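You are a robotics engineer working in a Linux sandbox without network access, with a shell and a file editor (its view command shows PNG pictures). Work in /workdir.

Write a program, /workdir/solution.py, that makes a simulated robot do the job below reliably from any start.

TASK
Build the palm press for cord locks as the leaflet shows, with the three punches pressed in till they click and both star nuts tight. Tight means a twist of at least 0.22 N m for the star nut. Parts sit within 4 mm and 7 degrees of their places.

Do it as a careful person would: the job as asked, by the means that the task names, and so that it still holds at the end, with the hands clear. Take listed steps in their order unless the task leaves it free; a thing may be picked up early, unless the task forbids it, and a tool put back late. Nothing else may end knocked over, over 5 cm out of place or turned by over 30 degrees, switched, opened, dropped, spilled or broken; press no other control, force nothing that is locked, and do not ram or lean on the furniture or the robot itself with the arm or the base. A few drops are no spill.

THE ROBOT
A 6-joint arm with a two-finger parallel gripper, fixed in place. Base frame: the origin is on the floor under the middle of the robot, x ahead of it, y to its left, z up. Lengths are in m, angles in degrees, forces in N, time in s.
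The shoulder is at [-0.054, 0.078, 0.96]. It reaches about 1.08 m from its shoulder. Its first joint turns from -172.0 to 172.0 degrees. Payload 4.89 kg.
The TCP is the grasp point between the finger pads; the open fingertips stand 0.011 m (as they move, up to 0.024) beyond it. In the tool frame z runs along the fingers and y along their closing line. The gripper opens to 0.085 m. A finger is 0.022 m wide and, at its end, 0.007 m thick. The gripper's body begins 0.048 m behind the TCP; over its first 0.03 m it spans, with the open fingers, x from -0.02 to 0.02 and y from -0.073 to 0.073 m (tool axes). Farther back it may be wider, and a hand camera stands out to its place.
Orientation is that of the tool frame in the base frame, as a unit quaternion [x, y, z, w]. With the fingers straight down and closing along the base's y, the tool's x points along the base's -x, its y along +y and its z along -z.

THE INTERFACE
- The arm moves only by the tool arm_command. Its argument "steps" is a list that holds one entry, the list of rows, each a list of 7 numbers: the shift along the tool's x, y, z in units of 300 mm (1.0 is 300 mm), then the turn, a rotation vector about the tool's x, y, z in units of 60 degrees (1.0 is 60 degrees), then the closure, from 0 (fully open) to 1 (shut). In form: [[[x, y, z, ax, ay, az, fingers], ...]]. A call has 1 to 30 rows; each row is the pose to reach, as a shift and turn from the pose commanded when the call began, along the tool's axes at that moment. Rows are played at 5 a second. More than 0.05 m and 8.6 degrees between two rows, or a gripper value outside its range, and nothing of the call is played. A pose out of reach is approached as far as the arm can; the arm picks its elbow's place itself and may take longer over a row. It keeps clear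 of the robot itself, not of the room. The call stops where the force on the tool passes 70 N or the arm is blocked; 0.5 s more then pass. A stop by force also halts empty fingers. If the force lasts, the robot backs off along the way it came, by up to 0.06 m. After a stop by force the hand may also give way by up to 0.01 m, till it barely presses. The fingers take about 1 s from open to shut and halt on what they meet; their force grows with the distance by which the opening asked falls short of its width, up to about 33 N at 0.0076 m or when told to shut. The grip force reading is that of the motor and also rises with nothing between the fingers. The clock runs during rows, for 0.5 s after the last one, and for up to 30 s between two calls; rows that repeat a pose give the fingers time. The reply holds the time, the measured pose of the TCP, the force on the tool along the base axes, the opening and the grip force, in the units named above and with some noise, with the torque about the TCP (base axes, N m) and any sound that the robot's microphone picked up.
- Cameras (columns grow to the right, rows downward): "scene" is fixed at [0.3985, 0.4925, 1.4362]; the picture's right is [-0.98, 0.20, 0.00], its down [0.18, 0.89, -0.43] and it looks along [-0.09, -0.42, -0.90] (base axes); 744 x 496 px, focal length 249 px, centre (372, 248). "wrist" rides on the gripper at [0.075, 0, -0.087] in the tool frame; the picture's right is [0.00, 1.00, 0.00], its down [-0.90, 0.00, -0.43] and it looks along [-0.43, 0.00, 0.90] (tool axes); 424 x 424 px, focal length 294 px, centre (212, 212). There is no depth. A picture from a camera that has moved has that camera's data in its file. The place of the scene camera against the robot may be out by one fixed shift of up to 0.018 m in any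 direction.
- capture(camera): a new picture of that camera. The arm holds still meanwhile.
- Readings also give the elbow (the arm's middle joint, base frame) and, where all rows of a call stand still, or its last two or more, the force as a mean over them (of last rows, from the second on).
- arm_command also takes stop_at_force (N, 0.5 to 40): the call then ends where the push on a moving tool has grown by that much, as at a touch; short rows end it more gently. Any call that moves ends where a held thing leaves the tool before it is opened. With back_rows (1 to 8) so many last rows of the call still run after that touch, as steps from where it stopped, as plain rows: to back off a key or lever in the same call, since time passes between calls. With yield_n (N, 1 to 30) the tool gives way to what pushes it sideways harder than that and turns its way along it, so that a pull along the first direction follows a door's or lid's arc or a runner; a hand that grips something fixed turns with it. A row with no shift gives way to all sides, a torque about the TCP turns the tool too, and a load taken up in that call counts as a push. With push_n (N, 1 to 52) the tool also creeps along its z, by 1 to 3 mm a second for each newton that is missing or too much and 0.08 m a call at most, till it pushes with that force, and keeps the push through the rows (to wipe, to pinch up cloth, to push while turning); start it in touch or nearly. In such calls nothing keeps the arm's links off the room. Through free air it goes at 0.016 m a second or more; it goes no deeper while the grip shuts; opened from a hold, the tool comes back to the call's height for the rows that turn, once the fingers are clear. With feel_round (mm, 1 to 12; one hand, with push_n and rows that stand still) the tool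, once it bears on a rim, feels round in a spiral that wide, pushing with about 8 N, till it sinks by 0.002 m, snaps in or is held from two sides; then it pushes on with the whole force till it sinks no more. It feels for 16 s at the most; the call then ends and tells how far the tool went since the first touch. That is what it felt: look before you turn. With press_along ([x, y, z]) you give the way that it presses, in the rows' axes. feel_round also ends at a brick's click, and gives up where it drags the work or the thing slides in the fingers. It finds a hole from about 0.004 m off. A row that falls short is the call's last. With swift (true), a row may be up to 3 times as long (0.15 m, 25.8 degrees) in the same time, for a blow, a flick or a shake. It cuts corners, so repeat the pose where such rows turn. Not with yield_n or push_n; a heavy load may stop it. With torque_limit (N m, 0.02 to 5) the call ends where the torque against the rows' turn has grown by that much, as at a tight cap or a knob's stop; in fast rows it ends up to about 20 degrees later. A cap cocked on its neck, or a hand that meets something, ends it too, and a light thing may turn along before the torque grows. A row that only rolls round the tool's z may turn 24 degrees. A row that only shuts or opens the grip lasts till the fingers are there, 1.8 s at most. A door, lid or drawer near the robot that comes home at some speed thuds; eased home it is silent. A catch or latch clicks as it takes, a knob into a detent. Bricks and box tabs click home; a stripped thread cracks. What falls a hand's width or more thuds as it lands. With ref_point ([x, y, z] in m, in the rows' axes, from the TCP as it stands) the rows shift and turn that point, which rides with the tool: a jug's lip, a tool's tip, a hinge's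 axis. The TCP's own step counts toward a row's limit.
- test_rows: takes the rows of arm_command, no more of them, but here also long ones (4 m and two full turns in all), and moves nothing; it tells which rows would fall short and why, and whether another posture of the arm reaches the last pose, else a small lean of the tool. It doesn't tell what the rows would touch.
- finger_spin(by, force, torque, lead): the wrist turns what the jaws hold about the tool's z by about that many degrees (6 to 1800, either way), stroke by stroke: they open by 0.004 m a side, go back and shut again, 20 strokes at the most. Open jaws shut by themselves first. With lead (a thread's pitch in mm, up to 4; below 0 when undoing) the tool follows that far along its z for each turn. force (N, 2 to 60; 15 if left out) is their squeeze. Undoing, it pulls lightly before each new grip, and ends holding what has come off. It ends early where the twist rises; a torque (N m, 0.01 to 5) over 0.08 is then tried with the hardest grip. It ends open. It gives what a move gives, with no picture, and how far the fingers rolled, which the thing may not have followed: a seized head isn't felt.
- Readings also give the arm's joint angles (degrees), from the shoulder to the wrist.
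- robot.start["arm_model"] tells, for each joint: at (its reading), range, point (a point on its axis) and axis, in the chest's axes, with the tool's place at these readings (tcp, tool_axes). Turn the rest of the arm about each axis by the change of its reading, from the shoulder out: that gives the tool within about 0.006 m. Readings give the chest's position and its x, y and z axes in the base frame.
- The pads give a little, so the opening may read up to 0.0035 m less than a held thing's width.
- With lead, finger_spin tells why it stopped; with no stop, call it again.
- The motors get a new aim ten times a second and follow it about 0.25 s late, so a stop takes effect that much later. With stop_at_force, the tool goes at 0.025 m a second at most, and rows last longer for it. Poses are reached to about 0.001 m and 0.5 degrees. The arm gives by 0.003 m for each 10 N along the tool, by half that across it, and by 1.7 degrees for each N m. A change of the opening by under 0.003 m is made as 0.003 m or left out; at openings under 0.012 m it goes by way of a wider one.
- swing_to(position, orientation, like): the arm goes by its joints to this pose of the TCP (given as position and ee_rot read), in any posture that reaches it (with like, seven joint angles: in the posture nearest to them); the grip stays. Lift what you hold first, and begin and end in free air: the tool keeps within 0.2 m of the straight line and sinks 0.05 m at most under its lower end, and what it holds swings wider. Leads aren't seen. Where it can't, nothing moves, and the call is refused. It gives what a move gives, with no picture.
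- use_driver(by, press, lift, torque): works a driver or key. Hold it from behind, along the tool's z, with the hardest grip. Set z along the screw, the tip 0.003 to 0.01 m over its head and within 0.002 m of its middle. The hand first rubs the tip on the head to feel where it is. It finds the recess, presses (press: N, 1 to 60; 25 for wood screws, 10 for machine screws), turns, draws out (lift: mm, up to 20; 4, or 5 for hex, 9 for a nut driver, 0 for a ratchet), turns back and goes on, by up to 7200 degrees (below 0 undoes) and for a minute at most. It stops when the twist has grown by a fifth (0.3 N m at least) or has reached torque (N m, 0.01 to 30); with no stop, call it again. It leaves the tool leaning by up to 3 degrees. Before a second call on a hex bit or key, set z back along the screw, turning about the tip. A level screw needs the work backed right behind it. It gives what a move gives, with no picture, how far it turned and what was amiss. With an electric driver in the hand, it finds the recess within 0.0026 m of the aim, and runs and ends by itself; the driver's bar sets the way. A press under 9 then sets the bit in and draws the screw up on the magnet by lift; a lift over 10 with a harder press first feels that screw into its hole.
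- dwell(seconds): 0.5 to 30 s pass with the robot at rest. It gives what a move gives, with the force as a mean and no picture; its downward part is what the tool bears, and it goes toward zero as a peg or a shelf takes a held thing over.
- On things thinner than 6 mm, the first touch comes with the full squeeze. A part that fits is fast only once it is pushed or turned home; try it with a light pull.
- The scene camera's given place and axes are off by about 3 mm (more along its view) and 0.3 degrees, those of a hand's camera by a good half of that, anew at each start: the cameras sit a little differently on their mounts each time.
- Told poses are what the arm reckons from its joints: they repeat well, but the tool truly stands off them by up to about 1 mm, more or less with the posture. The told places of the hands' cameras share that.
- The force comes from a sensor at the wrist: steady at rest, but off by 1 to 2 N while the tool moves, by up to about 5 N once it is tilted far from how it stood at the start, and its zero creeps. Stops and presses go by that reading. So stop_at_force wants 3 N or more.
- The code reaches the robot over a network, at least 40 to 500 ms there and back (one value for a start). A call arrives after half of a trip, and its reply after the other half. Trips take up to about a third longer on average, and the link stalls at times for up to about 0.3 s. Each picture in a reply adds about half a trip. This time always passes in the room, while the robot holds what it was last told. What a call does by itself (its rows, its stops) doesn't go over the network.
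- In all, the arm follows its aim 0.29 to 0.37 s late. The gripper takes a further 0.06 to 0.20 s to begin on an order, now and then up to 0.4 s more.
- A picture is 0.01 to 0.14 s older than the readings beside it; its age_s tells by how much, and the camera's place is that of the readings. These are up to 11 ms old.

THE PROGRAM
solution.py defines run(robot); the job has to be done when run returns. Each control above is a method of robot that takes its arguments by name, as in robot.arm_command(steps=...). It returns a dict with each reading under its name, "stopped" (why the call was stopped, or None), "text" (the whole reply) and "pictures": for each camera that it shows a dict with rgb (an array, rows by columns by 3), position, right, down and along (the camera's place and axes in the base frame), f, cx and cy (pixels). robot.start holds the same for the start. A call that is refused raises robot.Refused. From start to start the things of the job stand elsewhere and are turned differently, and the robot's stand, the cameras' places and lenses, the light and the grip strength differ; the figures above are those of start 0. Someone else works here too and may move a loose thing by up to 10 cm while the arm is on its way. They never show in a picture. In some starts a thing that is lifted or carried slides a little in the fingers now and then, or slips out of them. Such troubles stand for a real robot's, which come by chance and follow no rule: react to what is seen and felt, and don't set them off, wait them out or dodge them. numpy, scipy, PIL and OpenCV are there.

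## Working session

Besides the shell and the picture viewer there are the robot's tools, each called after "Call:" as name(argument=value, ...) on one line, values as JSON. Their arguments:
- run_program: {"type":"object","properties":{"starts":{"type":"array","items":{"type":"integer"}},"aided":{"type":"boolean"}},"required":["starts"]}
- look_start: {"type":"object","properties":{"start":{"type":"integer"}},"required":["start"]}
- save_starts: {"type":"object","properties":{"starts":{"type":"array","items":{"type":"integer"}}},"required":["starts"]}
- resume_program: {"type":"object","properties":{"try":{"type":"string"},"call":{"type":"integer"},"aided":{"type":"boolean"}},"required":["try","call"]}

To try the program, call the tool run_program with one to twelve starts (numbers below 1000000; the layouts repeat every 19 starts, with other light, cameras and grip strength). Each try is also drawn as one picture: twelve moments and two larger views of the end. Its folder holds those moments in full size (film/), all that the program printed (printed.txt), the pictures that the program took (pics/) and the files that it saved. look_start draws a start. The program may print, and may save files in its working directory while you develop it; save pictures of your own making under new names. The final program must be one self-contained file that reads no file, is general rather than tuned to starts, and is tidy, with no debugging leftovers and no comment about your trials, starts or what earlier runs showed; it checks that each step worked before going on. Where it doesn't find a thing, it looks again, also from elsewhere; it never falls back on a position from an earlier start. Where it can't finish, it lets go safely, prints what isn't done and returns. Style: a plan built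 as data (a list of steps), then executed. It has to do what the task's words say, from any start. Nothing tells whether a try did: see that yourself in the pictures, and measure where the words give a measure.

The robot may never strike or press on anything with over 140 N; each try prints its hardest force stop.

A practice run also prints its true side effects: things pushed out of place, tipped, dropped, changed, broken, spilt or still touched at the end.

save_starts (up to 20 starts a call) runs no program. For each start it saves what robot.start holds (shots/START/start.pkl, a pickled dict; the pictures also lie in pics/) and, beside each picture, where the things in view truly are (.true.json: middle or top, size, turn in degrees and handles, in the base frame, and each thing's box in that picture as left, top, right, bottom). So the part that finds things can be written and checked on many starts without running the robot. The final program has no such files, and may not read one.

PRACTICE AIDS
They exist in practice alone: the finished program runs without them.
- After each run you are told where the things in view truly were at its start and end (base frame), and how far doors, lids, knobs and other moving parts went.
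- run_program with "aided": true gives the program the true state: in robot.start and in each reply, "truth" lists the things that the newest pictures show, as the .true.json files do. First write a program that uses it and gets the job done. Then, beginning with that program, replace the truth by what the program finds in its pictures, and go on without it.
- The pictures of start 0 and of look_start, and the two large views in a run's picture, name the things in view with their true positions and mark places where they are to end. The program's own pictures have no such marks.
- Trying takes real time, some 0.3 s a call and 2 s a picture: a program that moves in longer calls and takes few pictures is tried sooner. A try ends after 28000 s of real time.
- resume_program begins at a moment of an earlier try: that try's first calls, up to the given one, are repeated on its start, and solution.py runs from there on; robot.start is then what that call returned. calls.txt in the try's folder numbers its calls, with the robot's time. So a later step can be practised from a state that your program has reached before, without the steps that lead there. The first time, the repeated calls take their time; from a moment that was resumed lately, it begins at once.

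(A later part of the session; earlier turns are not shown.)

```bash
cd /workdir && ls && ls src dev runs && cat build.sh && wc -l src/* && cat src/00_head* src/10_geometry* src/20_camera*
```

```text
__pycache__
build.sh
dev
pics
runs
shots
solution.py
src
start0
view
dev:
brief.sh
collect1.py
colour.pkl
colour.py
dbg.py
dbg2.py
fit22.pkl
fit29.pkl
fit31.pkl
fit33.pkl
gmm.py
k0.py
lab19.pkl
lab20.pkl
lab21.pkl
lab22.pkl
lab23.pkl
lab24.pkl
lab25.pkl
lab26.pkl
lab27.pkl
lab28.pkl
lab29.pkl
lab30.pkl
lab31.pkl
lab32.pkl
lab33.pkl
lab34.pkl
lab35.pkl
lab36.pkl
lab37.pkl
label.py
labmask.py
lay.py
lib.py
lib0.py
log.py
measure.py
o1.txt
o2.txt
only.py
recal.py
resid.py
resid2.py
rig.py
scene19.pkl
scene20.pkl
scene21.pkl
scene22.pkl
scene23.pkl
scene24.pkl
scene25.pkl
scene26.pkl
scene27.pkl
scene28.pkl
scene29.pkl
scene30.pkl
scene31.pkl
scene32.pkl
scene33.pkl
scene34.pkl
scene35.pkl
scene36.pkl
scene37.pkl
see.py
t1.py
t2.py
t3.py
t4.py
tfind.py
tin.py
tplan.py
u.py
why.py
why2.py

runs:
002_start1
003_start10
004_start10
005_start10
006_start19
006_start20
007_start19
007_start20
008_start21
008_start22
008_start23
008_start24
008_start25
008_start26
008_start27
008_start28
008_start29
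009_start30
009_start31
009_start32
009_start33
009_start34
009_start35
009_start36
009_start37
010_start15
011_start15
012_start15
013_start15
014_start15
015_start15
016_start15
016_start5
017_start5

src:
00_head.py
10_geometry.py
20_camera.py
30_fit.py
40_arm.py
50_scene.py
55_find.py
60_plan.py
70_watch.py
80_build.py
#!/bin/bash
# usage: build.sh [extra dev files...]  -> solution.py
cd /workdir; cat src/*.py "$@" > solution.py; python3 -m py_compile solution.py && wc -l solution.py
   34 src/00_head.py
  246 src/10_geometry.py
  115 src/20_camera.py
  166 src/30_fit.py
  123 src/40_arm.py
  144 src/50_scene.py
  132 src/55_find.py
  325 src/60_plan.py
  179 src/70_watch.py
  346 src/80_build.py
 1810 total
"""Builds the palm press for cord locks in the order of its leaflet.

Lengths are in millimetres and poses are 4 x 4 matrices in the robot's base frame.
"""
import functools
import itertools
import re
from dataclasses import dataclass, field

import cv2
import numpy as np
from scipy import ndimage, sparse
from scipy.spatial.transform import Rotation

# The shades of each paint, as (share, means, spreads) of log(red / green), log(blue / green) and log brightness,
# each less that of the board's wood in the same light.
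SHADES = {
    'wood': [(.55, .01, -.03, -.01, .025, .045, .13), (.4, -.03, .06, .03, .035, .05, .1),
             (.05, .02, -.03, -.5, .04, .06, .3)],
    'table': [(.95, -.35, .19, -.51, .03, .035, .1), (.05, -.34, .2, -.9, .04, .04, .22)],
    'grey': [(.84, -.24, .32, .07, .03, .035, .16), (.16, -.15, .23, -.83, .05, .06, .24)],
    'white': [(.67, -.16, .22, .39, .035, .045, .18), (.33, -.12, .17, -.28, .05, .05, .28)],
    'yellow': [(.48, -.01, -.71, .17, .035, .14, .13), (.32, -.11, -.35, .22, .05, .18, .1),
               (.2, .07, -1.04, -.4, .045, .22, .27)],
    'green': [(.58, -.88, -.24, -.61, .14, .07, .28), (.42, -.76, -.15, -.14, .1, .06, .18)],
    'brass': [(.48, .04, -.44, -.1, .035, .07, .23), (.33, -.12, -.1, .27, .045, .18, .13),
              (.19, .2, -.73, -.85, .07, .2, .21)],
    'black': [(.6, -.2, .31, -.7, .035, .05, .36), (.2, -.2, .31, -.15, .035, .05, .25),
              (.1, .02, 0, -1.46, .07, .11, .3), (.1, -.34, .25, -1.78, .1, .07, .3)],
    'steel': [(.68, -.18, .28, -.04, .04, .05, .4), (.32, .01, .07, -.41, .1, .12, .2)],
    'red': [(.64, .53, .21, .03, .15, .04, .14), (.36, .9, .13, -.43, .16, .08, .28)],
    'blue': [(.57, -.57, .66, -.24, .09, .06, .37), (.43, -.42, .55, .03, .06, .06, .13)],
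}
PAINTS = tuple(SHADES)


# ---------------------------------------------------------------- geometry

X, Y, Z = np.eye(3)


def unit(v):
    return v / np.maximum(np.linalg.norm(v, axis=-1, keepdims=True), 1e-9)


def angle(a, b):
    """The angle between two directions, in degrees."""
    return np.degrees(np.arccos(np.clip((unit(a) * unit(b)).sum(-1), -1, 1)))


def spun(rotvec):
    rotvec = np.asarray(rotvec, float)
    return Rotation.from_rotvec(rotvec.reshape(-1, 3)).as_matrix().reshape(rotvec.shape + (3,))


def turn(axis, degrees):
    return spun(np.radians(degrees)[..., None] * unit(np.asarray(axis, float)))


def pose(R=np.eye(3), p=(0, 0, 0)):
    R, p = np.asarray(R, float), np.asarray(p, float)
    T = np.zeros(np.broadcast_shapes(R.shape[:-2], p.shape[:-1]) + (4, 4))
    T[..., :3, :3], T[..., :3, 3], T[..., 3, 3] = R, p, 1
    return T


def shifted(T, by):
    return pose(T[..., :3, :3], T[..., :3, 3] + by)


def inverse(T):
    back = np.swapaxes(T[..., :3, :3], -1, -2)
    return pose(back, -(back @ T[..., :3, 3:])[..., 0])


def carry(T, points):
    """Points (..., n, 3) of a frame, as seen from outside it."""
    return points @ np.swapaxes(T[..., :3, :3], -1, -2) + T[..., None, :3, 3]


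def swing(a, b):
    """The least rotation that takes direction a to direction b."""
    axis = np.cross(a, b)
    return turn(axis if np.linalg.norm(axis) > 1e-6 else np.cross(a, X + Y / 3), angle(a, b))


def between(A, B, share):
    """Poses on the straight way from A to B."""
    share = np.asarray(share, float)[..., None]
    rotvec = Rotation.from_matrix(A[:3, :3].T @ B[:3, :3]).as_rotvec()
    return pose(A[:3, :3] @ spun(rotvec * share), A[:3, 3] + (B[:3, 3] - A[:3, 3]) * share)


def outside(*gaps):
    """Joins the signed gaps along square axes into one signed distance."""
    beyond = np.sqrt(sum(np.maximum(g, 0) ** 2 for g in gaps))
    return beyond + np.minimum(functools.reduce(np.maximum, gaps), 0)


def spread(low, high, step, least=1):
    """Evenly spread values, each in the middle of its share of the range."""
    n = max(least, int(round((high - low) / step)))
    return low + (high - low) * (np.arange(n) + .5) / n


def grid(centre, span, step):
    """A level square of points."""
    line = np.arange(-span, span + 1, step)
    return (np.stack(np.meshgrid(line, line, [0], indexing='ij'), -1)[:, :, 0] + centre).astype(np.float32)


class Shape:
    """A solid about its z axis, made of simple pieces, less its bores.

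    cones: (x, r0, z0, r1, z1, paint); bores: (x, r, z0, z1); slab: (half x, half y, z0, z1);
    star: (mean r, lobe, z0, z1); dome: (r, z0, height). The mark is the middle of what has the main paint.
    """

    def __init__(self, paint, cones=(), bores=(), slab=None, star=None, dome=None):
        self.paint, self.cones, self.bores, self.slab, self.star, self.dome = paint, cones, bores, slab, star, dome
        skin, normals, paints = (np.concatenate(column) for column in zip(*self._faces(paint)))
        self.bottom, self.top = skin[:, 2].min(), skin[:, 2].max()
        self.corners = np.array(list(itertools.product(*zip(skin.min(0), skin.max(0)))))
        self.reach = np.linalg.norm(skin, axis=1).max()
        bare = (self.distance(skin + .4 * normals) > 0) & (self.distance(skin - .4 * normals) < 0)
        self.skin, self.normals, self.paints = skin[bare], normals[bare], paints[bare]
        self.radius = np.hypot(*skin.T[:2]).max()
        self.mark = self.skin[self.paints == PAINTS.index(paint)].mean(0) * Z
        self.creases, self.crease_steps = (np.concatenate(column) for column in zip(*self._creases()))
        self.sight = np.r_[0, np.geomspace(.8, min(2 * self.reach, 60), 8)].astype(np.float32)

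    def _star(self, bearing):
        return self.star[0] + self.star[1] * np.cos(6 * bearing)

    def distance(self, P, solid=False):
        x, y, z = P[..., 0], P[..., 1], P[..., 2]
        radii = {at: np.sqrt((x - at) ** 2 + y * y) for at in {0} | {c[0] for c in (*self.cones, *self.bores)}}
        pieces = [outside(radii[at] - (r0 if r0 == r1 else r0 + (r1 - r0) * np.clip((z - z0) / (z1 - z0), 0, 1)),
                          np.maximum(z0 - z, z - z1)) for at, r0, z0, r1, z1, _ in self.cones]
        if self.slab:
            a, b, z0, z1 = self.slab
            pieces.append(outside(abs(x) - a, abs(y) - b, np.maximum(z0 - z, z - z1)))
        if self.star:
            rim = self.star[0] + self.star[1] if solid else self._star(np.arctan2(y, x))
            pieces.append(outside(radii[0] - rim, np.maximum(self.star[2] - z, z - self.star[3])))
        if self.dome:
            r, z0, height = self.dome
            pieces.append(np.maximum((np.hypot(radii[0] / r, (z - z0) / height) - 1) * height, z0 - z))
        d = functools.reduce(np.minimum, pieces)
        for at, r, z0, z1 in () if solid else self.bores:
            floor = z - z0 if z0 > self.bottom + .1 else r
            d = np.maximum(d, np.minimum(r - radii[at], floor))
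        return d

    def _faces(self, paint):
        """Points, normals and paints that cover the surface evenly."""
        step = 5. if self.slab else 2.6
        faces = []

        def ring(at, r, z, outward, upward, colour):
            a = spread(0, 2 * np.pi, step / np.mean(r(np.arange(9.)) if callable(r) else r), 3)
            spoke = np.c_[np.cos(a), np.sin(a), 0 * a]
            points = spoke * (r(a)[:, None] if callable(r) else r) + [at, 0, z]
            faces.append((points, unit(spoke * outward + Z * upward), np.full(len(a), PAINTS.index(colour))))

        for at, r0, z0, r1, z1, colour in self.cones:
            for z in spread(z0, z1, step):
                ring(at, r0 + (r1 - r0) * (z - z0) / (z1 - z0), z, 1, 0, colour)
            for r, z, side in ((r0, z0, -1), (r1, z1, 1)):
                for inner in spread(0, r, step):
                    ring(at, inner, z, 0, side, colour)
        if self.star:
            for z in spread(*self.star[2:], step):
                ring(0, self._star, z, 1, 0, paint)
            for z, side in zip(self.star[2:], (-1, 1)):
                for inner in spread(0, self.star[0] - 1, step):
                    ring(0, inner, z, 0, side, paint)
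        if self.dome:
            r, z0, height = self.dome
            for a in np.arccos(spread(0, 1, step / r) ** .7):
                ring(0, r * np.cos(a), z0 + height * np.sin(a), np.cos(a) / r, np.sin(a) / height, paint)
        if self.slab:
            a, b, z0, z1 = self.slab
            spans = [(-a, a), (-b, b), (z0, z1)]
            for axis, side in itertools.product(range(3), range(2)):
                lines = [[span[side]] if k == axis else spread(*span, step) for k, span in enumerate(spans)]
                points = np.array(list(itertools.product(*lines)))
                normals = np.tile(np.eye(3)[axis] * (2 * side - 1), (len(points), 1))
                faces.append((points, normals, np.full(len(points), PAINTS.index(paint))))
        return faces

    def _creases(self):
        """Points on the sharp edges, each with the step along its edge that it stands for."""
        ends = [(at, r, z) for at, r0, z0, r1, z1, _ in self.cones for r, z in ((r0, z0), (r1, z1))]
        ends += [(0, *self.dome[:2])] if self.dome else []
        rims = [end for end in ends if ends.count(end) == 1]
        rims += [(at, r, z) for at, r, z0, z1 in self.bores for z in (z0, z1)]
        loops = []
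        for at, r, z in rims:
            a = spread(0, 2 * np.pi, 2.6 / r, 12)
            loops.append(np.c_[at + r * np.cos(a), r * np.sin(a), 0 * a + z])
        for z in self.star[2:] if self.star else ():
            a = spread(0, 2 * np.pi, np.pi / 30)
            loops.append(np.c_[self._star(a) * np.cos(a), self._star(a) * np.sin(a), 0 * a + z])
        edges = [(p, (np.roll(p, -1, 0) - np.roll(p, 1, 0)) / 2) for p in loops]
        if self.slab:
            a, b, z0, z1 = self.slab
            for z, side in itertools.product((z0, z1), (-1, 1)):
                for along, half, middle in ((X, a, [0, side * b, z]), (Y, b, [side * a, 0, z])):
                    t = spread(-half, half, 5)
                    edges.append((middle + t[:, None] * along, np.tile(along * (t[1] - t[0]), (len(t), 1))))
        return edges

    def outline(self, eyes):
        """The edges that show from each of the eyes (h, 3): points, steps along them, which are in sight."""
        count = len(eyes)
        points = [np.broadcast_to(self.creases, (count,) + self.creases.shape)]
        steps = [np.broadcast_to(self.crease_steps, points[0].shape)]
        real = [np.ones(points[0].shape[:2], bool)]
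        for at, r0, z0, r1, z1, _ in self.cones:
            e = eyes - X * at
            graze = (r0 + (r1 - r0) * (e[:, 2] - z0) / (z1 - z0)) / np.hypot(e[:, 0], e[:, 1] + 1e-9)
            share = spread(0, 1, (4.5 if self.slab else 2.6) / (z1 - z0), 2)[:, None]
            for side in (1, -1):
                a = np.arctan2(e[:, 1], e[:, 0]) + side * np.arccos(np.clip(graze, -1, 1))
                spoke = np.c_[np.cos(a), np.sin(a), 0 * a][:, None]
                run = spoke * (r1 - r0) + Z * (z1 - z0)
                points.append(spoke * r0 + [at, 0, z0] + run * share)
                steps.append(np.broadcast_to(run / len(share), points[-1].shape))
                real.append(np.repeat(abs(graze[:, None]) < .9, len(share), 1))
        if self.dome:
            r, z0, height = self.dome
            scale = np.array([r, r, height])
            e = unit((eyes - Z * z0) / scale)[:, None]
            a = spread(-np.pi / 2, np.pi / 2, np.pi / 20)[:, None]
            level = unit(np.cross(Z, e + 1e-6))
            crest = np.cross(e, level)
            points.append((crest * np.cos(a) + level * np.sin(a)) * scale + Z * z0)
            steps.append((level * np.cos(a) - crest * np.sin(a)) * scale * np.pi / 20)
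            real.append(np.ones((count, len(a)), bool))
        points = np.concatenate(points, 1)
        return points, np.concatenate(steps, 1), np.concatenate(real, 1) & self.in_sight(points, eyes)

    def in_sight(self, points, eyes):
        toward = unit(eyes[:, None] - points).astype(np.float32)
        probes = points.astype(np.float32)[:, :, None] + toward[:, :, None] * self.sight[:, None]
        return self.distance(probes).min(-1) > -.25


def drum(r, z0, z1, paint, at=0):
    return at, r, z0, r, z1, paint


def holes(z0, z1, *places):
    """Bores at each (x, r) and at its mirror image."""
    return [(at, r, z0, z1) for x, r in places for at in sorted({-x, x})]


POST, NEST = 78, 40
PLATE_TOP, POCKET_FLOOR, SHOULDER, STUD_TOP = 18.3, 10.3, 118.5, 142
BOARD_THICKNESS = 8.8

# Each part has its origin in its middle and its z pointing up as it is built in. The origin of the base,
# the board and the rack lies on the board's top, and x runs along the row of posts.
SHAPES = {
    'cup': Shape('white', [drum(13.9, -10.4, 10.7, 'white')], [(0, 8.1, -4.8, 10)]),
    'collar': Shape('yellow', [drum(14.35, -5.05, 5, 'yellow')], [(0, 7.55, -5.05, 5)]),
    'spring': Shape('green', [drum(12.5, -17, 17, 'green')], [(0, 8.5, -17, 17)]),
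    'bush': Shape('brass', [drum(13.55, .3, 9.45, 'brass'), drum(9.8, -9.55, .3, 'brass')], [(0, 7.55, -9.55, 9.35)]),
    'punch': Shape('black', [drum(10, 6, 15.9, 'black'), drum(5.95, -13, 6, 'steel'), (0, 4.8, -16, 5.95, -13, 'steel')]),
    'nut': Shape('black', [drum(10, -8, -3, 'black')], [(0, 4.1, -8, 7.85)], star=(16.5, 1.8, -3, 7.85)),
    'rod': Shape('red', [drum(18.85, 22.8, 34, 'red'), drum(5.85, -43.5, 22.8, 'steel')], dome=(18.85, 34, 9.2)),
    'ram': Shape('red', (), holes(-5.9, 5.8, (0, 6.25), (NEST, 6.25), (POST, 10.25)), slab=(98, 19, -5.9, 5.8)),
    'bridge': Shape('blue', (), holes(-5.8, 5.8, (0, 6.5), (POST, 4.45)), slab=(98, 14.95, -5.8, 5.8)),
    'base': Shape('grey', [drum(r, z0, z1, 'steel', at) for at in (-POST, POST)
                           for r, z0, z1 in ((6.9, PLATE_TOP, SHOULDER), (3.9, SHOULDER, STUD_TOP))],
                  holes(POCKET_FLOOR, PLATE_TOP, (0, 14.4), (NEST, 14.4)), slab=(100, 45, 3.4, PLATE_TOP)),
    'rack': Shape('wood', (), holes(0, 16, (25, 6.5), (75, 6.5)), slab=(100, 20, 0, 16)),
    'board': Shape('wood', slab=(350, 135, -BOARD_THICKNESS, 0)),
}


# ---------------------------------------------------------------- the hand and its camera

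FULL_OPENING = 85.
FINGER_HALF_WIDTH = 11.


def fingertip(opening):
    """How far the fingertips stand beyond the TCP: they ride on swinging links."""
    return np.sqrt(57.1 ** 2 - (opening / 2 - 4.9) ** 2) - 32


def finger_boxes(opening):
    """Boxes (low corner, high corner) in the tool frame around the finger on the +y side."""
    inner, tip, w = opening / 2, fingertip(opening), FINGER_HALF_WIDTH
    return [((-w, inner, tip - 14), (w, inner + 8, tip)),
            ((-w, inner, tip - 38), (w, inner + 14, tip - 14)),
            ((-14, inner + 4, tip - 50), (14, inner + 26, tip - 38)),
            ((-19.5, max(inner - 3, 0), tip - 68), (19.5, inner + 32, tip - 50)),
            ((-19.5, 0, -107), (19.5, max(inner + 32, 66), max(tip - 68, -48)))]


class Camera:
    """What is learnt about the hand's camera: the error of its mount and its colour cast."""

    HUES = np.arange(-.6, .6, .01)
    USUAL_WOOD = np.array([.16, -.25, 5.05])

    def __init__(self):
        self.mount = np.eye(4)
        self.hues_seen = np.zeros((len(self.HUES) - 1,) * 2)

    def wood_hue(self, colours):
        """The hue of the wood: that which best accounts for both the wood and the table in all pictures so far."""
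        self.hues_seen += np.histogram2d(colours[:, 0], colours[:, 1], [self.HUES] * 2)[0]
        seen = np.sqrt(ndimage.gaussian_filter(self.hues_seen, 3))
        hues = np.stack(np.meshgrid(*[self.HUES[:-1] + .005] * 2, indexing='ij'), -1)
        usual = np.exp(-.5 * ((hues - self.USUAL_WOOD[:2]) ** 2).sum(-1) / .18 ** 2)
        merit = usual * (seen + ndimage.shift(seen, -100 * np.array(SHADES['table'][0][1:3]), order=0))
        return hues.reshape(-1, 2)[merit.argmax()]

    def paint_odds(self, rgb, usable):
        """For each paint, how well (0 to 255) each pixel goes with it."""
        log = np.log(rgb + 4)
        colour = np.stack([log[..., 0] - log[..., 1], log[..., 2] - log[..., 1], log.mean(-1)])
        colour[:2] -= self.wood_hue(colour[:, usable > 0].T)[:, None, None].astype(np.float32)
        coarse = colour[:, ::4, ::4]
        table = np.array(SHADES['table'][0][1:4])
        on_wood, on_table = (np.hypot(coarse[0] - hue[0], .7 * (coarse[1] - hue[1])) < .07 for hue in (0 * table, table))
        ground = (on_wood | on_table) & (usable[::4, ::4] > 0)
        light = coarse[2] - on_table * table[2]
        level = np.median(np.r_[light[ground], np.full(200, self.USUAL_WOOD[2])])
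        ground = (ground & (abs(light - level) < .7)).astype(float)
        light = level + cv2.GaussianBlur(ground * (light - level), (0, 0), 7) / (cv2.GaussianBlur(ground, (0, 0), 7) + .02)
        colour[2] -= cv2.resize(light, rgb.shape[1::-1])
        likely = np.zeros((len(PAINTS),) + rgb.shape[:2], np.float32)
        for layer, shades in zip(likely, SHADES.values()):
            for share, *shade in shades:
                near = 6 / (6 + sum(((c - mean) / width) ** 2 for c, mean, width in zip(colour, shade, shade[3:])))
                layer += float(share / np.prod(shade[3:])) * (near * near) ** 2 * np.sqrt(near)
        likely[:2] *= 10
        rivals = likely[:2].sum(0) + .3 * likely[2:].sum(0) + .05
        likely[:2] /= rivals
        likely[2:] /= rivals + .7 * likely[2:]
        return (255 * likely).astype(np.uint8)


def camera_pose(picture):
    return pose(np.c_[picture['right'], picture['down'], picture['along']], 1000 * np.asarray(picture['position']))


class View:
    """One picture of the hand's camera."""

    def __init__(self, picture, tool, opening, camera):
        self.told, self.tool, self.camera = camera_pose(picture), tool, camera
        self.f, self.centre = picture['f'], np.array([picture['cx'], picture['cy']]) - .5
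        rgb = cv2.GaussianBlur(np.asarray(picture['rgb'], np.float32), (0, 0), .6)
        self.whole = np.pad(np.ones(np.array(rgb.shape[:2]) - 6, np.uint8), 3)
        self.past_hand = self.whole.copy()
        for box, side in itertools.product(finger_boxes(opening), (1, -1)):
            corners = np.array(list(itertools.product(*zip(*box)))) * [1, side, 1]
            hull = cv2.convexHull(np.round(self.project(carry(tool, corners))).astype(np.int32))
            cv2.fillConvexPoly(self.past_hand, hull, 0)
        self.past_hand = cv2.erode(self.past_hand, np.ones((9, 9)), borderValue=1)
        self.paint = camera.paint_odds(rgb, self.past_hand)
        self.trust = self.past_hand * np.where(rgb[..., :2].min(-1) > 246, 1, 8).astype(np.uint8)
        self.image = 255 * (rgb / 255) ** .7
        coils = self.paint[PAINTS.index('green'), ..., None] / np.float32(255)
        self.image += .45 * coils * (np.float32([40, 190, 40]) - self.image)

    @property
    def frame(self):
        """The camera's pose, with the error of its mount taken out."""
        return self.told @ self.camera.mount

    @property
    def eye(self):
        return self.frame[:3, 3]

    def project(self, points):
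        frame = self.frame
        q = (points - frame[:3, 3]) @ frame[:3, :3]
        return q[..., :2] * self.f / np.maximum(q[..., 2:], 5) + self.centre

    def read(self, layer, pixels):
        """A layer's values at the pixels, zero outside the picture."""
        flat = pixels.astype(np.float32).reshape(-1, 2)
        rows = np.concatenate([flat, np.zeros((256 - len(flat) % 256, 2), np.float32)]).reshape(-1, 256, 2)
        values = cv2.remap(layer, rows, None, cv2.INTER_LINEAR)
        return values.reshape(-1, *layer.shape[2:])[:len(flat)].reshape(pixels.shape[:-1] + layer.shape[2:])

    def shows(self, points):
        return self.read(self.past_hand, self.project(points)) > 0
```

```bash
cd /workdir && cat src/30_fit* src/40_arm*
```

```text
# ---------------------------------------------------------------- fitting shapes to pictures

class Sighting:
    """The outline of a shape at several poses, and the edges that lie near it in one view.

    Edges behind the screens, which are (shape, pose) pairs, are left out. A held part is in front of the fingers.
    """

    def __init__(self, shape, poses, view, screens=(), held=False):
        self.shape, self.view = shape, view
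        self.eyes = carry(inverse(poses), view.eye[None])[:, 0]
        self.points, self.steps, self.shown = shape.outline(self.eyes)
        self.usable, self.screens = view.whole if held else view.past_hand, screens
        self.shown &= self.unscreened(carry(poses, self.points))

    def unscreened(self, points):
        view = self.view
        clear = view.read(self.usable, view.project(points)) > .5
        middle = points.mean((0, 1))
        size = np.linalg.norm(points - middle, axis=-1).max()
        for shape, T in self.screens:
            line = middle + unit(view.eye - middle) * np.arange(0, 150, 6)[:, None]
            near = shape.distance(carry(inverse(T), line)) < size + 4
            if near.any():
                depths = np.arange(max(6 * near.argmax() - 6, 2), 150 - 6 * near[::-1].argmax() + 6, 4.)
                probes = points[:, :, None] + unit(view.eye - points)[:, :, None] * depths[:, None]
                clear &= shape.distance(carry(inverse(T), probes).astype(np.float32)).min(-1) > -.2
        return clear

    def match(self, poses, reach):
        """Finds the best edge within reach (mm) across each outline point."""
        view, frame = self.view, self.view.frame
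        self.world = carry(poses, self.points)
        q = (self.world - frame[:3, 3]) @ frame[:3, :3]
        q[..., 2] = np.maximum(q[..., 2], 5)
        pixels = view.project(self.world)
        run = view.project(carry(poses, self.points + .1 * self.steps)) - pixels
        normal = unit(run)[..., ::-1] * [1, -1]
        self.scale = view.f / np.median(q[..., 2])
        self.length = self.shown * np.linalg.norm(run, axis=-1) * 10 / self.scale
        self.reach = max(reach * self.scale, 1.5)
        stride = max(.5, self.reach / 8)
        offsets = stride * np.arange(-np.ceil(self.reach / stride) - 2, np.ceil(self.reach / stride) + 3)
        seen = self.length > 0
        profile = view.read(view.image, pixels[seen][:, None] + normal[seen][:, None] * offsets[:, None])
        rise = np.sqrt(((profile[:, 2:] - profile[:, :-2]) ** 2).sum(-1)) / max(1, 2 * stride) ** .5
        before, here, after = rise[:, :-2], rise[:, 1:-1], rise[:, 2:]
        merit = ((here >= before) & (here > after)) * np.minimum(here, 30) * np.exp(
            -1.5 * (offsets[2:-2] / self.reach) ** 2)
        at = np.arange(len(merit)), merit.argmax(1)
        apex = .5 * (before[at] - after[at]) / np.minimum(before[at] - 2 * here[at] + after[at], -1e-6)
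        self.miss, self.strength = np.zeros(seen.shape), np.zeros(seen.shape)
        self.miss[seen] = offsets[2:-2][at[1]] + stride * np.clip(apex, -.5, .5)
        self.strength[seen] = np.clip((here[at] - 3.5) / 12, 0, 1) * (merit[at] > 0)
        pull = np.concatenate([normal, -(normal * q[..., :2]).sum(-1, keepdims=True) / q[..., 2:]], -1)
        self.pull = (pull * view.f / q[..., 2:]) @ frame[:3, :3].T
        self.weight = self.length * self.strength / (1 + (self.miss / (.45 * self.reach)) ** 2) ** 2 / 2.6
        return self

    def slopes(self, pivots):
        """How each miss changes with a shift, and with a turn about the pivots."""
        return np.concatenate([self.pull, np.cross(self.world - pivots[..., None, :], self.pull)], -1)

    def agreement(self):
        """The length of outline that lies on an edge, the length that lies near one, and the length in sight."""
        widths = max(.7, .45 * self.scale), max(1.3, 1.1 * self.scale)
        return *((self.length * self.strength * np.exp(-.5 * (self.miss / w) ** 2)).sum(1) for w in widths), self.length.sum(1)

    def colouring(self, poses):
        """The area of skin that has the right paint, and the area in sight."""
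        shape, view = self.shape, self.view
        keep = slice(None, None, max(1, len(shape.skin) // 160) | 1)
        skin = np.broadcast_to(shape.skin[keep], (len(poses),) + shape.skin[keep].shape)
        facing = (unit(self.eyes[:, None] - skin) * shape.normals[keep]).sum(-1)
        world = carry(poses, skin)
        area = np.maximum(facing - .15, 0) * shape.in_sight(skin, self.eyes) * self.unscreened(world)
        odds, pixels = np.zeros(area.shape), view.project(world)
        for paint in set(shape.paints):
            which = shape.paints[keep] == paint
            odds[:, which] = view.read(view.paint[paint], pixels[:, which]) / 255
        return (area * odds).sum(1), area.sum(1)


def scan(shape, poses, views, reach=(12, 12, 18), **options):
    """Tries each pose at all shifts within reach. Gives it at its best shift, with the length of outline on edges."""
    cell, slack = 1.5, int(np.linalg.norm(reach) / 2 + 2)
    shifts = cell * np.array(list(itertools.product(*(range(-int(r / cell), int(r / cell) + 1) for r in reach))))
    middle, fit = poses[:, :3, 3].mean(0), 0
    for view in views:
        s = Sighting(shape, poses, view, **options)
        origin, scale = view.project(middle), cell * view.f / ((middle - view.eye) @ view.frame[:3, 2])
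        spots = (view.project(carry(poses, s.points)) - origin) / scale
        runs = ((view.project(carry(poses, s.points + .1 * s.steps)) - origin) / scale - spots)[s.shown] * 10 * cell
        spots = np.round(spots[s.shown]).astype(int)
        half = int(abs(spots).max(initial=0))
        pixels = origin + scale / 2 * grid(np.zeros(3), 2 * (half + slack), 1)[..., :2]
        along_u, along_v = np.gradient(view.read(view.image, pixels), axis=(0, 1))
        edges = np.stack([(along_v ** 2 - along_u ** 2).sum(-1), -2 * (along_u * along_v).sum(-1)], -1)
        edges *= view.read(s.usable, pixels)[..., None] / (np.linalg.norm(edges, axis=-1, keepdims=True) + 25)
        edges = cv2.GaussianBlur(edges, (0, 0), 1.2)[::2, ::2]
        windows = np.lib.stride_tricks.sliding_window_view(edges, (2 * slack + 1,) * 2, (0, 1))
        cells, column = np.unique((spots + half) @ [2 * half + 1, 1], return_inverse=True)
        windows = windows[cells // (2 * half + 1), cells % (2 * half + 1)].reshape(len(cells), 2, -1)
        wanted = (runs @ [1, 1j]) ** 2 / (np.linalg.norm(runs, axis=1) + 1e-9)
        response = sum(sparse.csr_matrix((weights, (np.nonzero(s.shown)[0], column)), (len(poses), len(cells)))
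                       @ windows[:, k] for k, weights in enumerate((wanted.real, wanted.imag)))
        response -= .15 * np.bincount(np.nonzero(s.shown)[0], abs(wanted), len(poses))[:, None]
        offsets = np.clip(np.round((view.project(middle + shifts) - origin) / scale), -slack, slack).astype(int)
        fit = fit + response.astype(np.float32)[:, (offsets + slack) @ [2 * slack + 1, 1]]
    return shifted(poses, shifts[fit.argmax(1)]), fit.max(1)


def nudged(poses, step):
    return pose(spun(step[..., 3:]) @ poses[..., :3, :3], poses[..., :3, 3] + step[..., :3])


def refine(shape, poses, views, reaches, stiffness=None, **options):
    """Moves each pose till the shape's outline lies on the views' edges. Stiffness (6 x 6) ties it to its start."""
    moved = np.zeros((len(poses), 6))
    stiffness = np.zeros((6, 6)) if stiffness is None else stiffness
    damping = np.diag([.3, .3, .3, 60, 60, 60])
    for count, reach in enumerate(reaches):
        if count % 2 == 0:
            sightings = [Sighting(shape, poses, view, **options) for view in views]
        normal, drive = stiffness + damping, -moved @ stiffness
        for s in sightings:
            slopes = s.match(poses, reach).slopes(poses[:, :3, 3])
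            weighted = np.swapaxes(slopes * s.weight[..., None], 1, 2)
            normal, drive = normal + weighted @ slopes, drive + (weighted @ s.miss[..., None])[..., 0]
        step = np.linalg.solve(normal, drive[..., None])[..., 0]
        poses, moved = nudged(poses, step), moved + step
    return poses


def judge(shape, poses, views, **options):
    """For each pose: the share of its outline on edges, the weight of evidence, the share of skin in the right paint."""
    sightings = [Sighting(shape, poses, view, **options).match(poses, 1.5) for view in views]
    on_edge, near_edge, length = sum(np.array(s.agreement()) for s in sightings)
    painted, area = sum(np.array(s.colouring(poses)) for s in sightings)
    return on_edge / (length + 10), np.maximum(on_edge + 2 * near_edge - .8 * length, 0), painted / (area + 1)


def calibrate(things, views, mount, reaches=(3, 2, 1.5, 1, 1, 1)):
    """Fits the camera's mount along with the things [shape, pose], changing both in place."""
    error = np.r_[mount[:3, 3], Rotation.from_matrix(mount[:3, :3]).as_rotvec()]
    prior = np.diag([.5] * 3 + [1e5] * 3)
    for reach in reaches:
        size = 6 * len(things) + 6
        normal, drive = np.diag(np.tile([.3, .3, .3, 60, 60, 60], len(things) + 1)), np.zeros(size)
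        normal[-6:, -6:] += prior
        drive[-6:] -= prior @ error
        for (k, (shape, T)), view in itertools.product(enumerate(things), views):
            if view.shows(carry(T, shape.creases[::8])).mean() > .25:
                s = Sighting(shape, T[None], view).match(T[None], reach)
                by_camera = (s.slopes(view.eye)[0].reshape(-1, 2, 3) @ view.frame[:3, :3]).reshape(-1, 6)
                slopes = np.c_[s.slopes(T[:3, 3])[0], -by_camera]
                columns = np.r_[6 * k:6 * k + 6, size - 6:size]
                normal[np.ix_(columns, columns)] += slopes.T @ (slopes * s.weight[0, :, None])
                drive[columns] += slopes.T @ (s.weight[0] * s.miss[0])
        step = np.linalg.solve(normal, drive).reshape(-1, 6)
        for (_, T), own in zip(things, step):
            T[:] = nudged(T, own)
        error += step[-1]
        mount[:] = pose(spun(error[3:]), error[:3])


# ---------------------------------------------------------------- the arm

DOWN = np.diag([-1., 1, -1])
ROWS_PER_CALL = 30


class Kinematics:
    """Closed-form kinematics of the six joints, with the elbow up and the wrist outward."""

    def __init__(self, start):
        model = start['arm_model']
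        point, axis = 1000 * np.array(model['point']), np.array(model['axis'])
        self.origin = 1000 * np.array(start['chest position']) + point[0]
        self.upper, self.fore = (np.linalg.norm(np.cross(point[b] - point[a], axis[1])) for a, b in ((1, 3), (3, 4)))
        self.side = (point[5] - point[0]) @ axis[1]
        self.link = (point[5] - point[6]) @ axis[5]
        self.hand = (1000 * np.array(model['tcp']) - point[5]) @ axis[6]
        self.limits = np.radians(np.array(model['range'])[[0, 1, 3, 4, 5, 6]])

    def solve(self, T):
        """The joint angles for tool poses, and how many degrees they have to spare."""
        x, z = T[..., :3, 0], T[..., :3, 2]
        wrist = T[..., :3, 3] - self.hand * z - self.origin
        q1 = np.arctan2(wrist[..., 1], wrist[..., 0]) - np.arcsin(
            np.clip(self.side / np.hypot(wrist[..., 0], wrist[..., 1]), -1, 1))
        out = np.stack([np.cos(q1), np.sin(q1), 0 * q1], -1)
        across = np.cross(Z, out)
        back = unit(np.cross(across, z))
        end = wrist + self.link * back
        r, h = (end * out).sum(-1), end[..., 2]
        q3 = np.arccos(np.clip((r * r + h * h - self.upper ** 2 - self.fore ** 2) / (2 * self.upper * self.fore), -1, 1))
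        q2 = np.arctan2(r, h) - np.arctan2(self.fore * np.sin(q3), self.upper + self.fore * np.cos(q3))
        q4 = q2 + q3 + np.arctan2(-back[..., 2], -(back * out).sum(-1))
        q5 = np.arccos(np.clip((z * across).sum(-1), -1, 1))
        q6 = np.arctan2((np.cross(back, x) * z).sum(-1), (back * x).sum(-1))
        q = np.stack([q1, q2, q3, q4, q5, q6], -1)
        spare = np.degrees(np.minimum(q - self.limits[:, 0], self.limits[:, 1] - q)) - [2, 2, 10, 4, 20, 4]
        return q, spare.min(-1)

    def chain(self, q):
        """The tool's poses at joint angles, and balls (centres, radii) that cover the forearm and the wrist."""
        q1, q2, q3, q4, q5, q6 = (q[..., k, None] for k in range(6))
        out = np.cos(q1) * X + np.sin(q1) * Y
        across = np.cross(Z, out)
        upper, fore, back = (np.sin(a) * out + np.cos(a) * Z for a in (q2, q2 + q3, q2 + q3 - q4 - np.pi / 2))
        z = np.cos(q5) * across + np.sin(q5) * np.cross(back, across)
        x = np.cos(q6) * back + np.sin(q6) * np.cross(z, back)
        end = self.origin + self.upper * upper + self.fore * fore
        wrist = end + self.side * across - self.link * back
        centres = ([end - d * fore + 7 * across for d in (50, 100, 150, 200)]
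                   + [end + d * across for d in (-20, 30, 80, self.side)]
                   + [wrist + d * back for d in (50, self.link + 35)] + [wrist + d * z for d in (-30, 15, 60, 95)])
        return pose(np.stack([x, np.cross(z, x), z], -1), wrist + self.hand * z), np.stack(centres, -2), 48

    def sweep(self, start, goal, stride, degrees):
        """Tool poses on the way of an even turn of the joints."""
        a, b = self.solve(start)[0], self.solve(goal)[0]
        fine = self.chain(a + (b - a) * np.linspace(0, 1, 41)[:, None])[0]
        count = int(np.ceil(40 * max(step.max() / most for step, most in zip(gaps(fine[1:], fine[:-1]), (stride, degrees)))))
        return np.array([*self.chain(a + (b - a) * np.arange(1, count)[:, None] / max(count, 1))[0], goal])


class Arm:
    """Moves the tool and keeps its latest readings."""

    def __init__(self, robot):
        self.robot, self.kinematics = robot, Kinematics(robot.start)
        self.closure, self.clicks = 0., 0
        self.note(robot.start)

    def note(self, reading, aim=None):
        """Takes in a reading. Rows count from the commanded pose, which is the last aim unless the call ended early."""
        self.reading = reading
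        self.tool = pose(Rotation.from_quat(reading['ee_rot']).as_matrix(), 1000 * np.array(reading['position']))
        self.opening = 1000 * reading['opening']
        self.force = np.array(reading.get('mean force') or reading['contact_force'])
        self.clicks += bool(re.search('heard.*(snap|click)', reading['text']))
        if aim is None or reading['stopped']:
            self.aim = self.tool
        else:
            distance, degrees = gaps(aim, self.tool)
            pressing = np.linalg.norm(self.force) > 4
            self.aim = between(aim, self.tool, 0 if pressing else 1 if distance > 1.3 or degrees > .7 else .2)
        return reading['stopped']

    def play(self, poses, **options):
        """Runs through the poses, one a row. Tells why it was stopped, if it was."""
        poses = np.array(poses)
        while len(poses):
            rows = inverse(self.aim) @ poses[:ROWS_PER_CALL]
            turns = np.degrees(Rotation.from_matrix(rows[:, :3, :3]).as_rotvec())
            count = int(np.cumprod(np.linalg.norm(turns, axis=1) < 165).sum())
            rows = np.c_[rows[:, :3, 3] / 300, turns / 60, np.full(len(rows), self.closure)][:count]
            aim = None if 'push_n' in options else poses[count - 1]
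            if self.note(self.robot.arm_command(steps=[rows.tolist()], **options), aim):
                return self.reading['stopped']
            poses = poses[count:]

    def line(self, goal, stride=40, rest=0, **options):
        """Goes straight to a pose and stays there for some rows."""
        return self.play([*straight(self.aim, goal, stride), *[goal] * rest], **options)

    def set_opening(self, opening):
        """Sets the opening that the next rows ask for."""
        self.closure = float(np.clip(1 - opening / FULL_OPENING, 0, 1))

    def open_to(self, opening):
        self.set_opening(opening)
        self.play([self.aim] * 4)


def gaps(A, B):
    """The distance and the angle between poses."""
    trace = (A[..., :3, :3] * B[..., :3, :3]).sum((-1, -2))
    return np.linalg.norm(A[..., :3, 3] - B[..., :3, 3], axis=-1), np.degrees(np.arccos(np.clip(trace / 2 - .5, -1, 1)))


def straight(A, B, stride=40):
    distance, degrees = gaps(A, B)
    count = max(1, int(np.ceil(max(distance / stride, degrees / 7.5))))
    return between(A, B, np.arange(1, count + 1) / count)
```

```bash
cd /workdir && cat src/70_watch*
```

```text
# ---------------------------------------------------------------- looking

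# Where to look for the board: the bearing from the robot, and the hand's roll.
OVERVIEWS = ((20, -20), (20, 60), (0, -50), (45, 20), (-30, 0), (75, 0), (-65, 0))
# Where to look for the parts: along the board, away from the robot, and the hand's roll.
STATIONS = ((330, -70, 0), (110, -70, 80), (-110, -70, -80), (-330, -70, 0),
            (-330, 130, -30), (-110, 130, 30), (110, 130, -30), (330, 130, 30))
SURE_MERIT = .38
PRESS_STIFFNESS = np.diag([3, 3, 3, 4e5, 4e5, 1e4])
FIRMLY_HELD = np.diag([1, 1, 80, 1e5, 2e5, 3e4])
LOOSELY_HELD = np.diag([1, 1, 1, 1e5, 1e3, 3e4])


class Unfinished(Exception):
    """The job cannot go on."""


class Watcher:
    """Takes the pictures and keeps the scene true to them."""

    def __init__(self, arm):
        self.arm, self.camera = arm, Camera()
        self.lens = inverse(arm.tool) @ camera_pose(arm.reading['pictures']['wrist'])
        self.scene = self.planner = None
        self.surveys = 0

    def shoot(self):
        arm = self.arm
        picture = arm.robot.capture(camera='wrist')['pictures']['wrist']
        return View(picture, camera_pose(picture) @ inverse(self.lens), arm.opening, self.camera)

    def go(self, goal, but=(), load=None):
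        """Travels to a tool pose and comes to rest there. Tells why it was stopped, if it was."""
        arm = self.arm
        opening = max(arm.opening, FULL_OPENING * (1 - arm.closure))
        return arm.play([*self.planner.route(arm.aim, goal, opening, but, load), goal, goal])

    def look(self, target, distance, **wishes):
        """A list with the best view of a point, empty if there is none to be had."""
        goal = self.planner.viewpoint(target, distance, self.lens, self.arm.aim, self.arm.opening, **wishes)
        if goal is None:
            return []
        self.go(goal)
        return [self.shoot()]

    def look_around(self, target, distance, leans, but=()):
        """Views of a point from well apart, each leaning from the vertical by one of the level vectors."""
        views, eye = [], carry(self.arm.tool, self.lens[None, :3, 3])[0]
        for lean in sorted(leans, key=lambda lean: lean @ (target - eye)):
            views += self.look(target, distance, toward=Z + lean, apart=[view.eye - target for view in views], but=but)
        return views

    def find_work(self):
        """Finds the board, learns how the camera sits, and finds the parts."""
        arm, views = self.arm, []
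        for bearing, roll in OVERVIEWS:
            target = turn(Z, bearing) @ [720, 0, USUAL_TABLE]
            goal = aimed(turn(Z, bearing + roll) @ DOWN, self.lens, target, 600)
            arm.play([*arm.kinematics.sweep(arm.aim, goal, 44, 7.5), goal])
            views.append(self.shoot())
            self.scene = scene = find_board(views) if len(views) > 1 else None
            if scene:
                break
        else:
            raise Unfinished('the board with the press base is nowhere in sight')
        self.planner = Planner(scene, arm.kinematics)
        scene.carve(views)
        near = self.survey()
        calibrate([(thing.shape, thing.pose) for thing in scene.things()], near, self.camera.mount, (5, 4, 3, 2, 1.5, 1))
        scene.board.pose = levelled(scene.base.pose)
        views += near
        scene.carve(views)
        near += self.close_views(scene.base, .8 * scene.base.pose[:3, 1])
        self.take_stock(views, scene.centre, 520)
        calibrate([(thing.shape, thing.pose) for thing in scene.things() if thing.merit > .5], near, self.camera.mount)
        scene.base.pose, scene.rack.pose, scene.board.pose = map(levelled, (scene.base.pose, scene.rack.pose, scene.base.pose))
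        self.take_stock(views, scene.centre, 520)
        scene.carve(views)

    def survey(self):
        """Views that cover the board and its surroundings, each time from other directions."""
        centre, across = self.scene.centre, self.scene.board.pose[:3, 1]
        outward = across * np.sign(across @ (centre - self.arm.kinematics.origin))
        toward = Z + .45 * (self.surveys > 0) * turn(Z, 110 * self.surveys) @ outward
        self.surveys += 1
        return [view for along, away, roll in STATIONS for view in self.look(
            centre + along * np.cross(Z, outward) + away * outward, 360, toward=toward, facing=turn(Z, roll) @ -outward)]

    def take_stock(self, views, centre, span, heights=(20,)):
        """Checks the loose parts that the views show, and looks for those that are missing."""
        scene = self.scene
        for part in scene.loose():
            near = nearest_views(views, part.middle)
            if len(near) > 1 and np.linalg.norm(part.middle - centre) < 1.5 * span:
                self.update(part, near, LEAST_MERIT)
        if scene.missing():
            find_parts(scene.missing(), views, scene, centre, span, heights)

    def update(self, part, views, least):
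        """Fits a part anew, and forgets it if the views do not show it there."""
        fresh = refit(part, views, self.scene) if views else Thing(part.kind, part.pose, 0)
        part.pose, part.merit = fresh.pose, fresh.merit
        if part.merit < least:
            self.scene.parts.remove(part)
        return part.merit >= least

    def search(self, point):
        """Takes stock around a point."""
        point = np.r_[point[:2], self.scene.table + 20]
        views = self.look_around(point, 300, .4 * turn(Z, np.arange(3) * 120 + 70 * self.surveys) @ X)
        self.take_stock(views, point, 170, (20, 55, 90))

    def search_all(self):
        self.take_stock(self.survey(), self.scene.centre, 600, (20, 55, 90))

    def close_views(self, part, lean=None):
        """Two views of a part from opposite sides, at both its ends if it lies."""
        if lean is None:
            lying = abs(part.axis[2]) < .8 and part.kind not in BARS
            sideways = np.cross(Z, part.middle - self.arm.kinematics.origin)
            lean = .6 * unit(part.axis * [1, 1, 0] if lying else sideways)
        return self.look_around(part.middle, 150 + 1.2 * part.shape.reach, (lean, -lean), [part])

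    def examine(self, part):
        """Looks closely at a loose part. Tells whether it is there."""
        part.views = self.close_views(part)
        return self.update(part, part.views, SURE_MERIT)

    def confirm(self, part):
        """Takes a last look at a part from above it. Tells whether it still lies there."""
        view, screens = self.shoot(), self.scene.screens([part])
        poses = refine(part.shape, part.pose[None], [*part.views, view], (1.5, 1, 1), screens=screens)
        share, _, painted = judge(part.shape, poses, [view], screens=screens)
        part.pose, part.views = poses[0], []
        tilt = angle(part.axis, Z)
        for steady in (0, 90, 180, LYING_TILT.get(part.kind, 90)):
            if abs(tilt - steady) < 4.5 and part.kind not in BARS:
                part.pose = pose(turn(np.cross(Z, part.axis), steady - tilt) @ part.pose[:3, :3], part.middle)
        return share[0] * min(1, .25 + painted[0]) > .2

    def in_hand(self, part, grip, view):
        """The pose of the held part in the tool frame, as it is after any sliding."""
        axes = np.kron(np.eye(2), view.tool[:3, :3])
        slides = np.array([pose(turn(Y, pitch), [x, 0, z]) for pitch in range(-60, 61, 10)
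                           for x, z in itertools.product(range(-12, 13, 4), repeat=2)])
        pivot = pose(p=Z * (fingertip(self.arm.opening) - 6))
        best = -1, grip
        for guesses, stiffness, bonus in ((grip[None], FIRMLY_HELD, 1.3), (pivot @ slides @ inverse(pivot) @ grip, LOOSELY_HELD, 1)):
            poses = view.tool @ guesses
            for reaches, keep in (((3, 2), 10), ((1.5, 1, 1, 1), 1)):
                poses = refine(part.shape, poses, [view], reaches, axes @ stiffness @ axes.T, held=True)
                share, evidence, painted = judge(part.shape, poses, [view], held=True)
                order = np.argsort(-evidence * (.25 + painted))[:keep]
                poses, share, weight = poses[order], share[order], bonus * (evidence * (.25 + painted))[order]
            best = max(best, (weight[0], inverse(view.tool) @ poses[0]), key=lambda option: option[0])
            if share[0] > .6:
                break
        return best[1]

    def locate(self, guide, views, but=()):
        """The pose of a piece of the press as these views have it, so that the arm's own error drops out."""
        screens = [(thing.shape, thing.pose) for thing in self.scene.things([guide, *but])
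                   if np.linalg.norm(thing.middle - self.scene.base.middle) < 220]
        return refine(guide.shape, guide.pose[None], views, (2.5, 2, 1.5, 1, 1), PRESS_STIFFNESS, screens=screens)[0]

    def follow_base(self, views, but):
        """Keeps up with the base, and with what is built on it, should it have been pushed."""
        base = self.scene.base
        seen = levelled(self.locate(base, views, but))
        seen[2, 3] = base.middle[2]
        motion = seen @ inverse(base.pose)
        for thing in (base, *(part for part in self.scene.parts if part.built)):
            thing.pose = motion @ thing.pose


def levelled(T):
    return pose(swing(T[:3, 2], Z) @ T[:3, :3], T[:3, 3])
```

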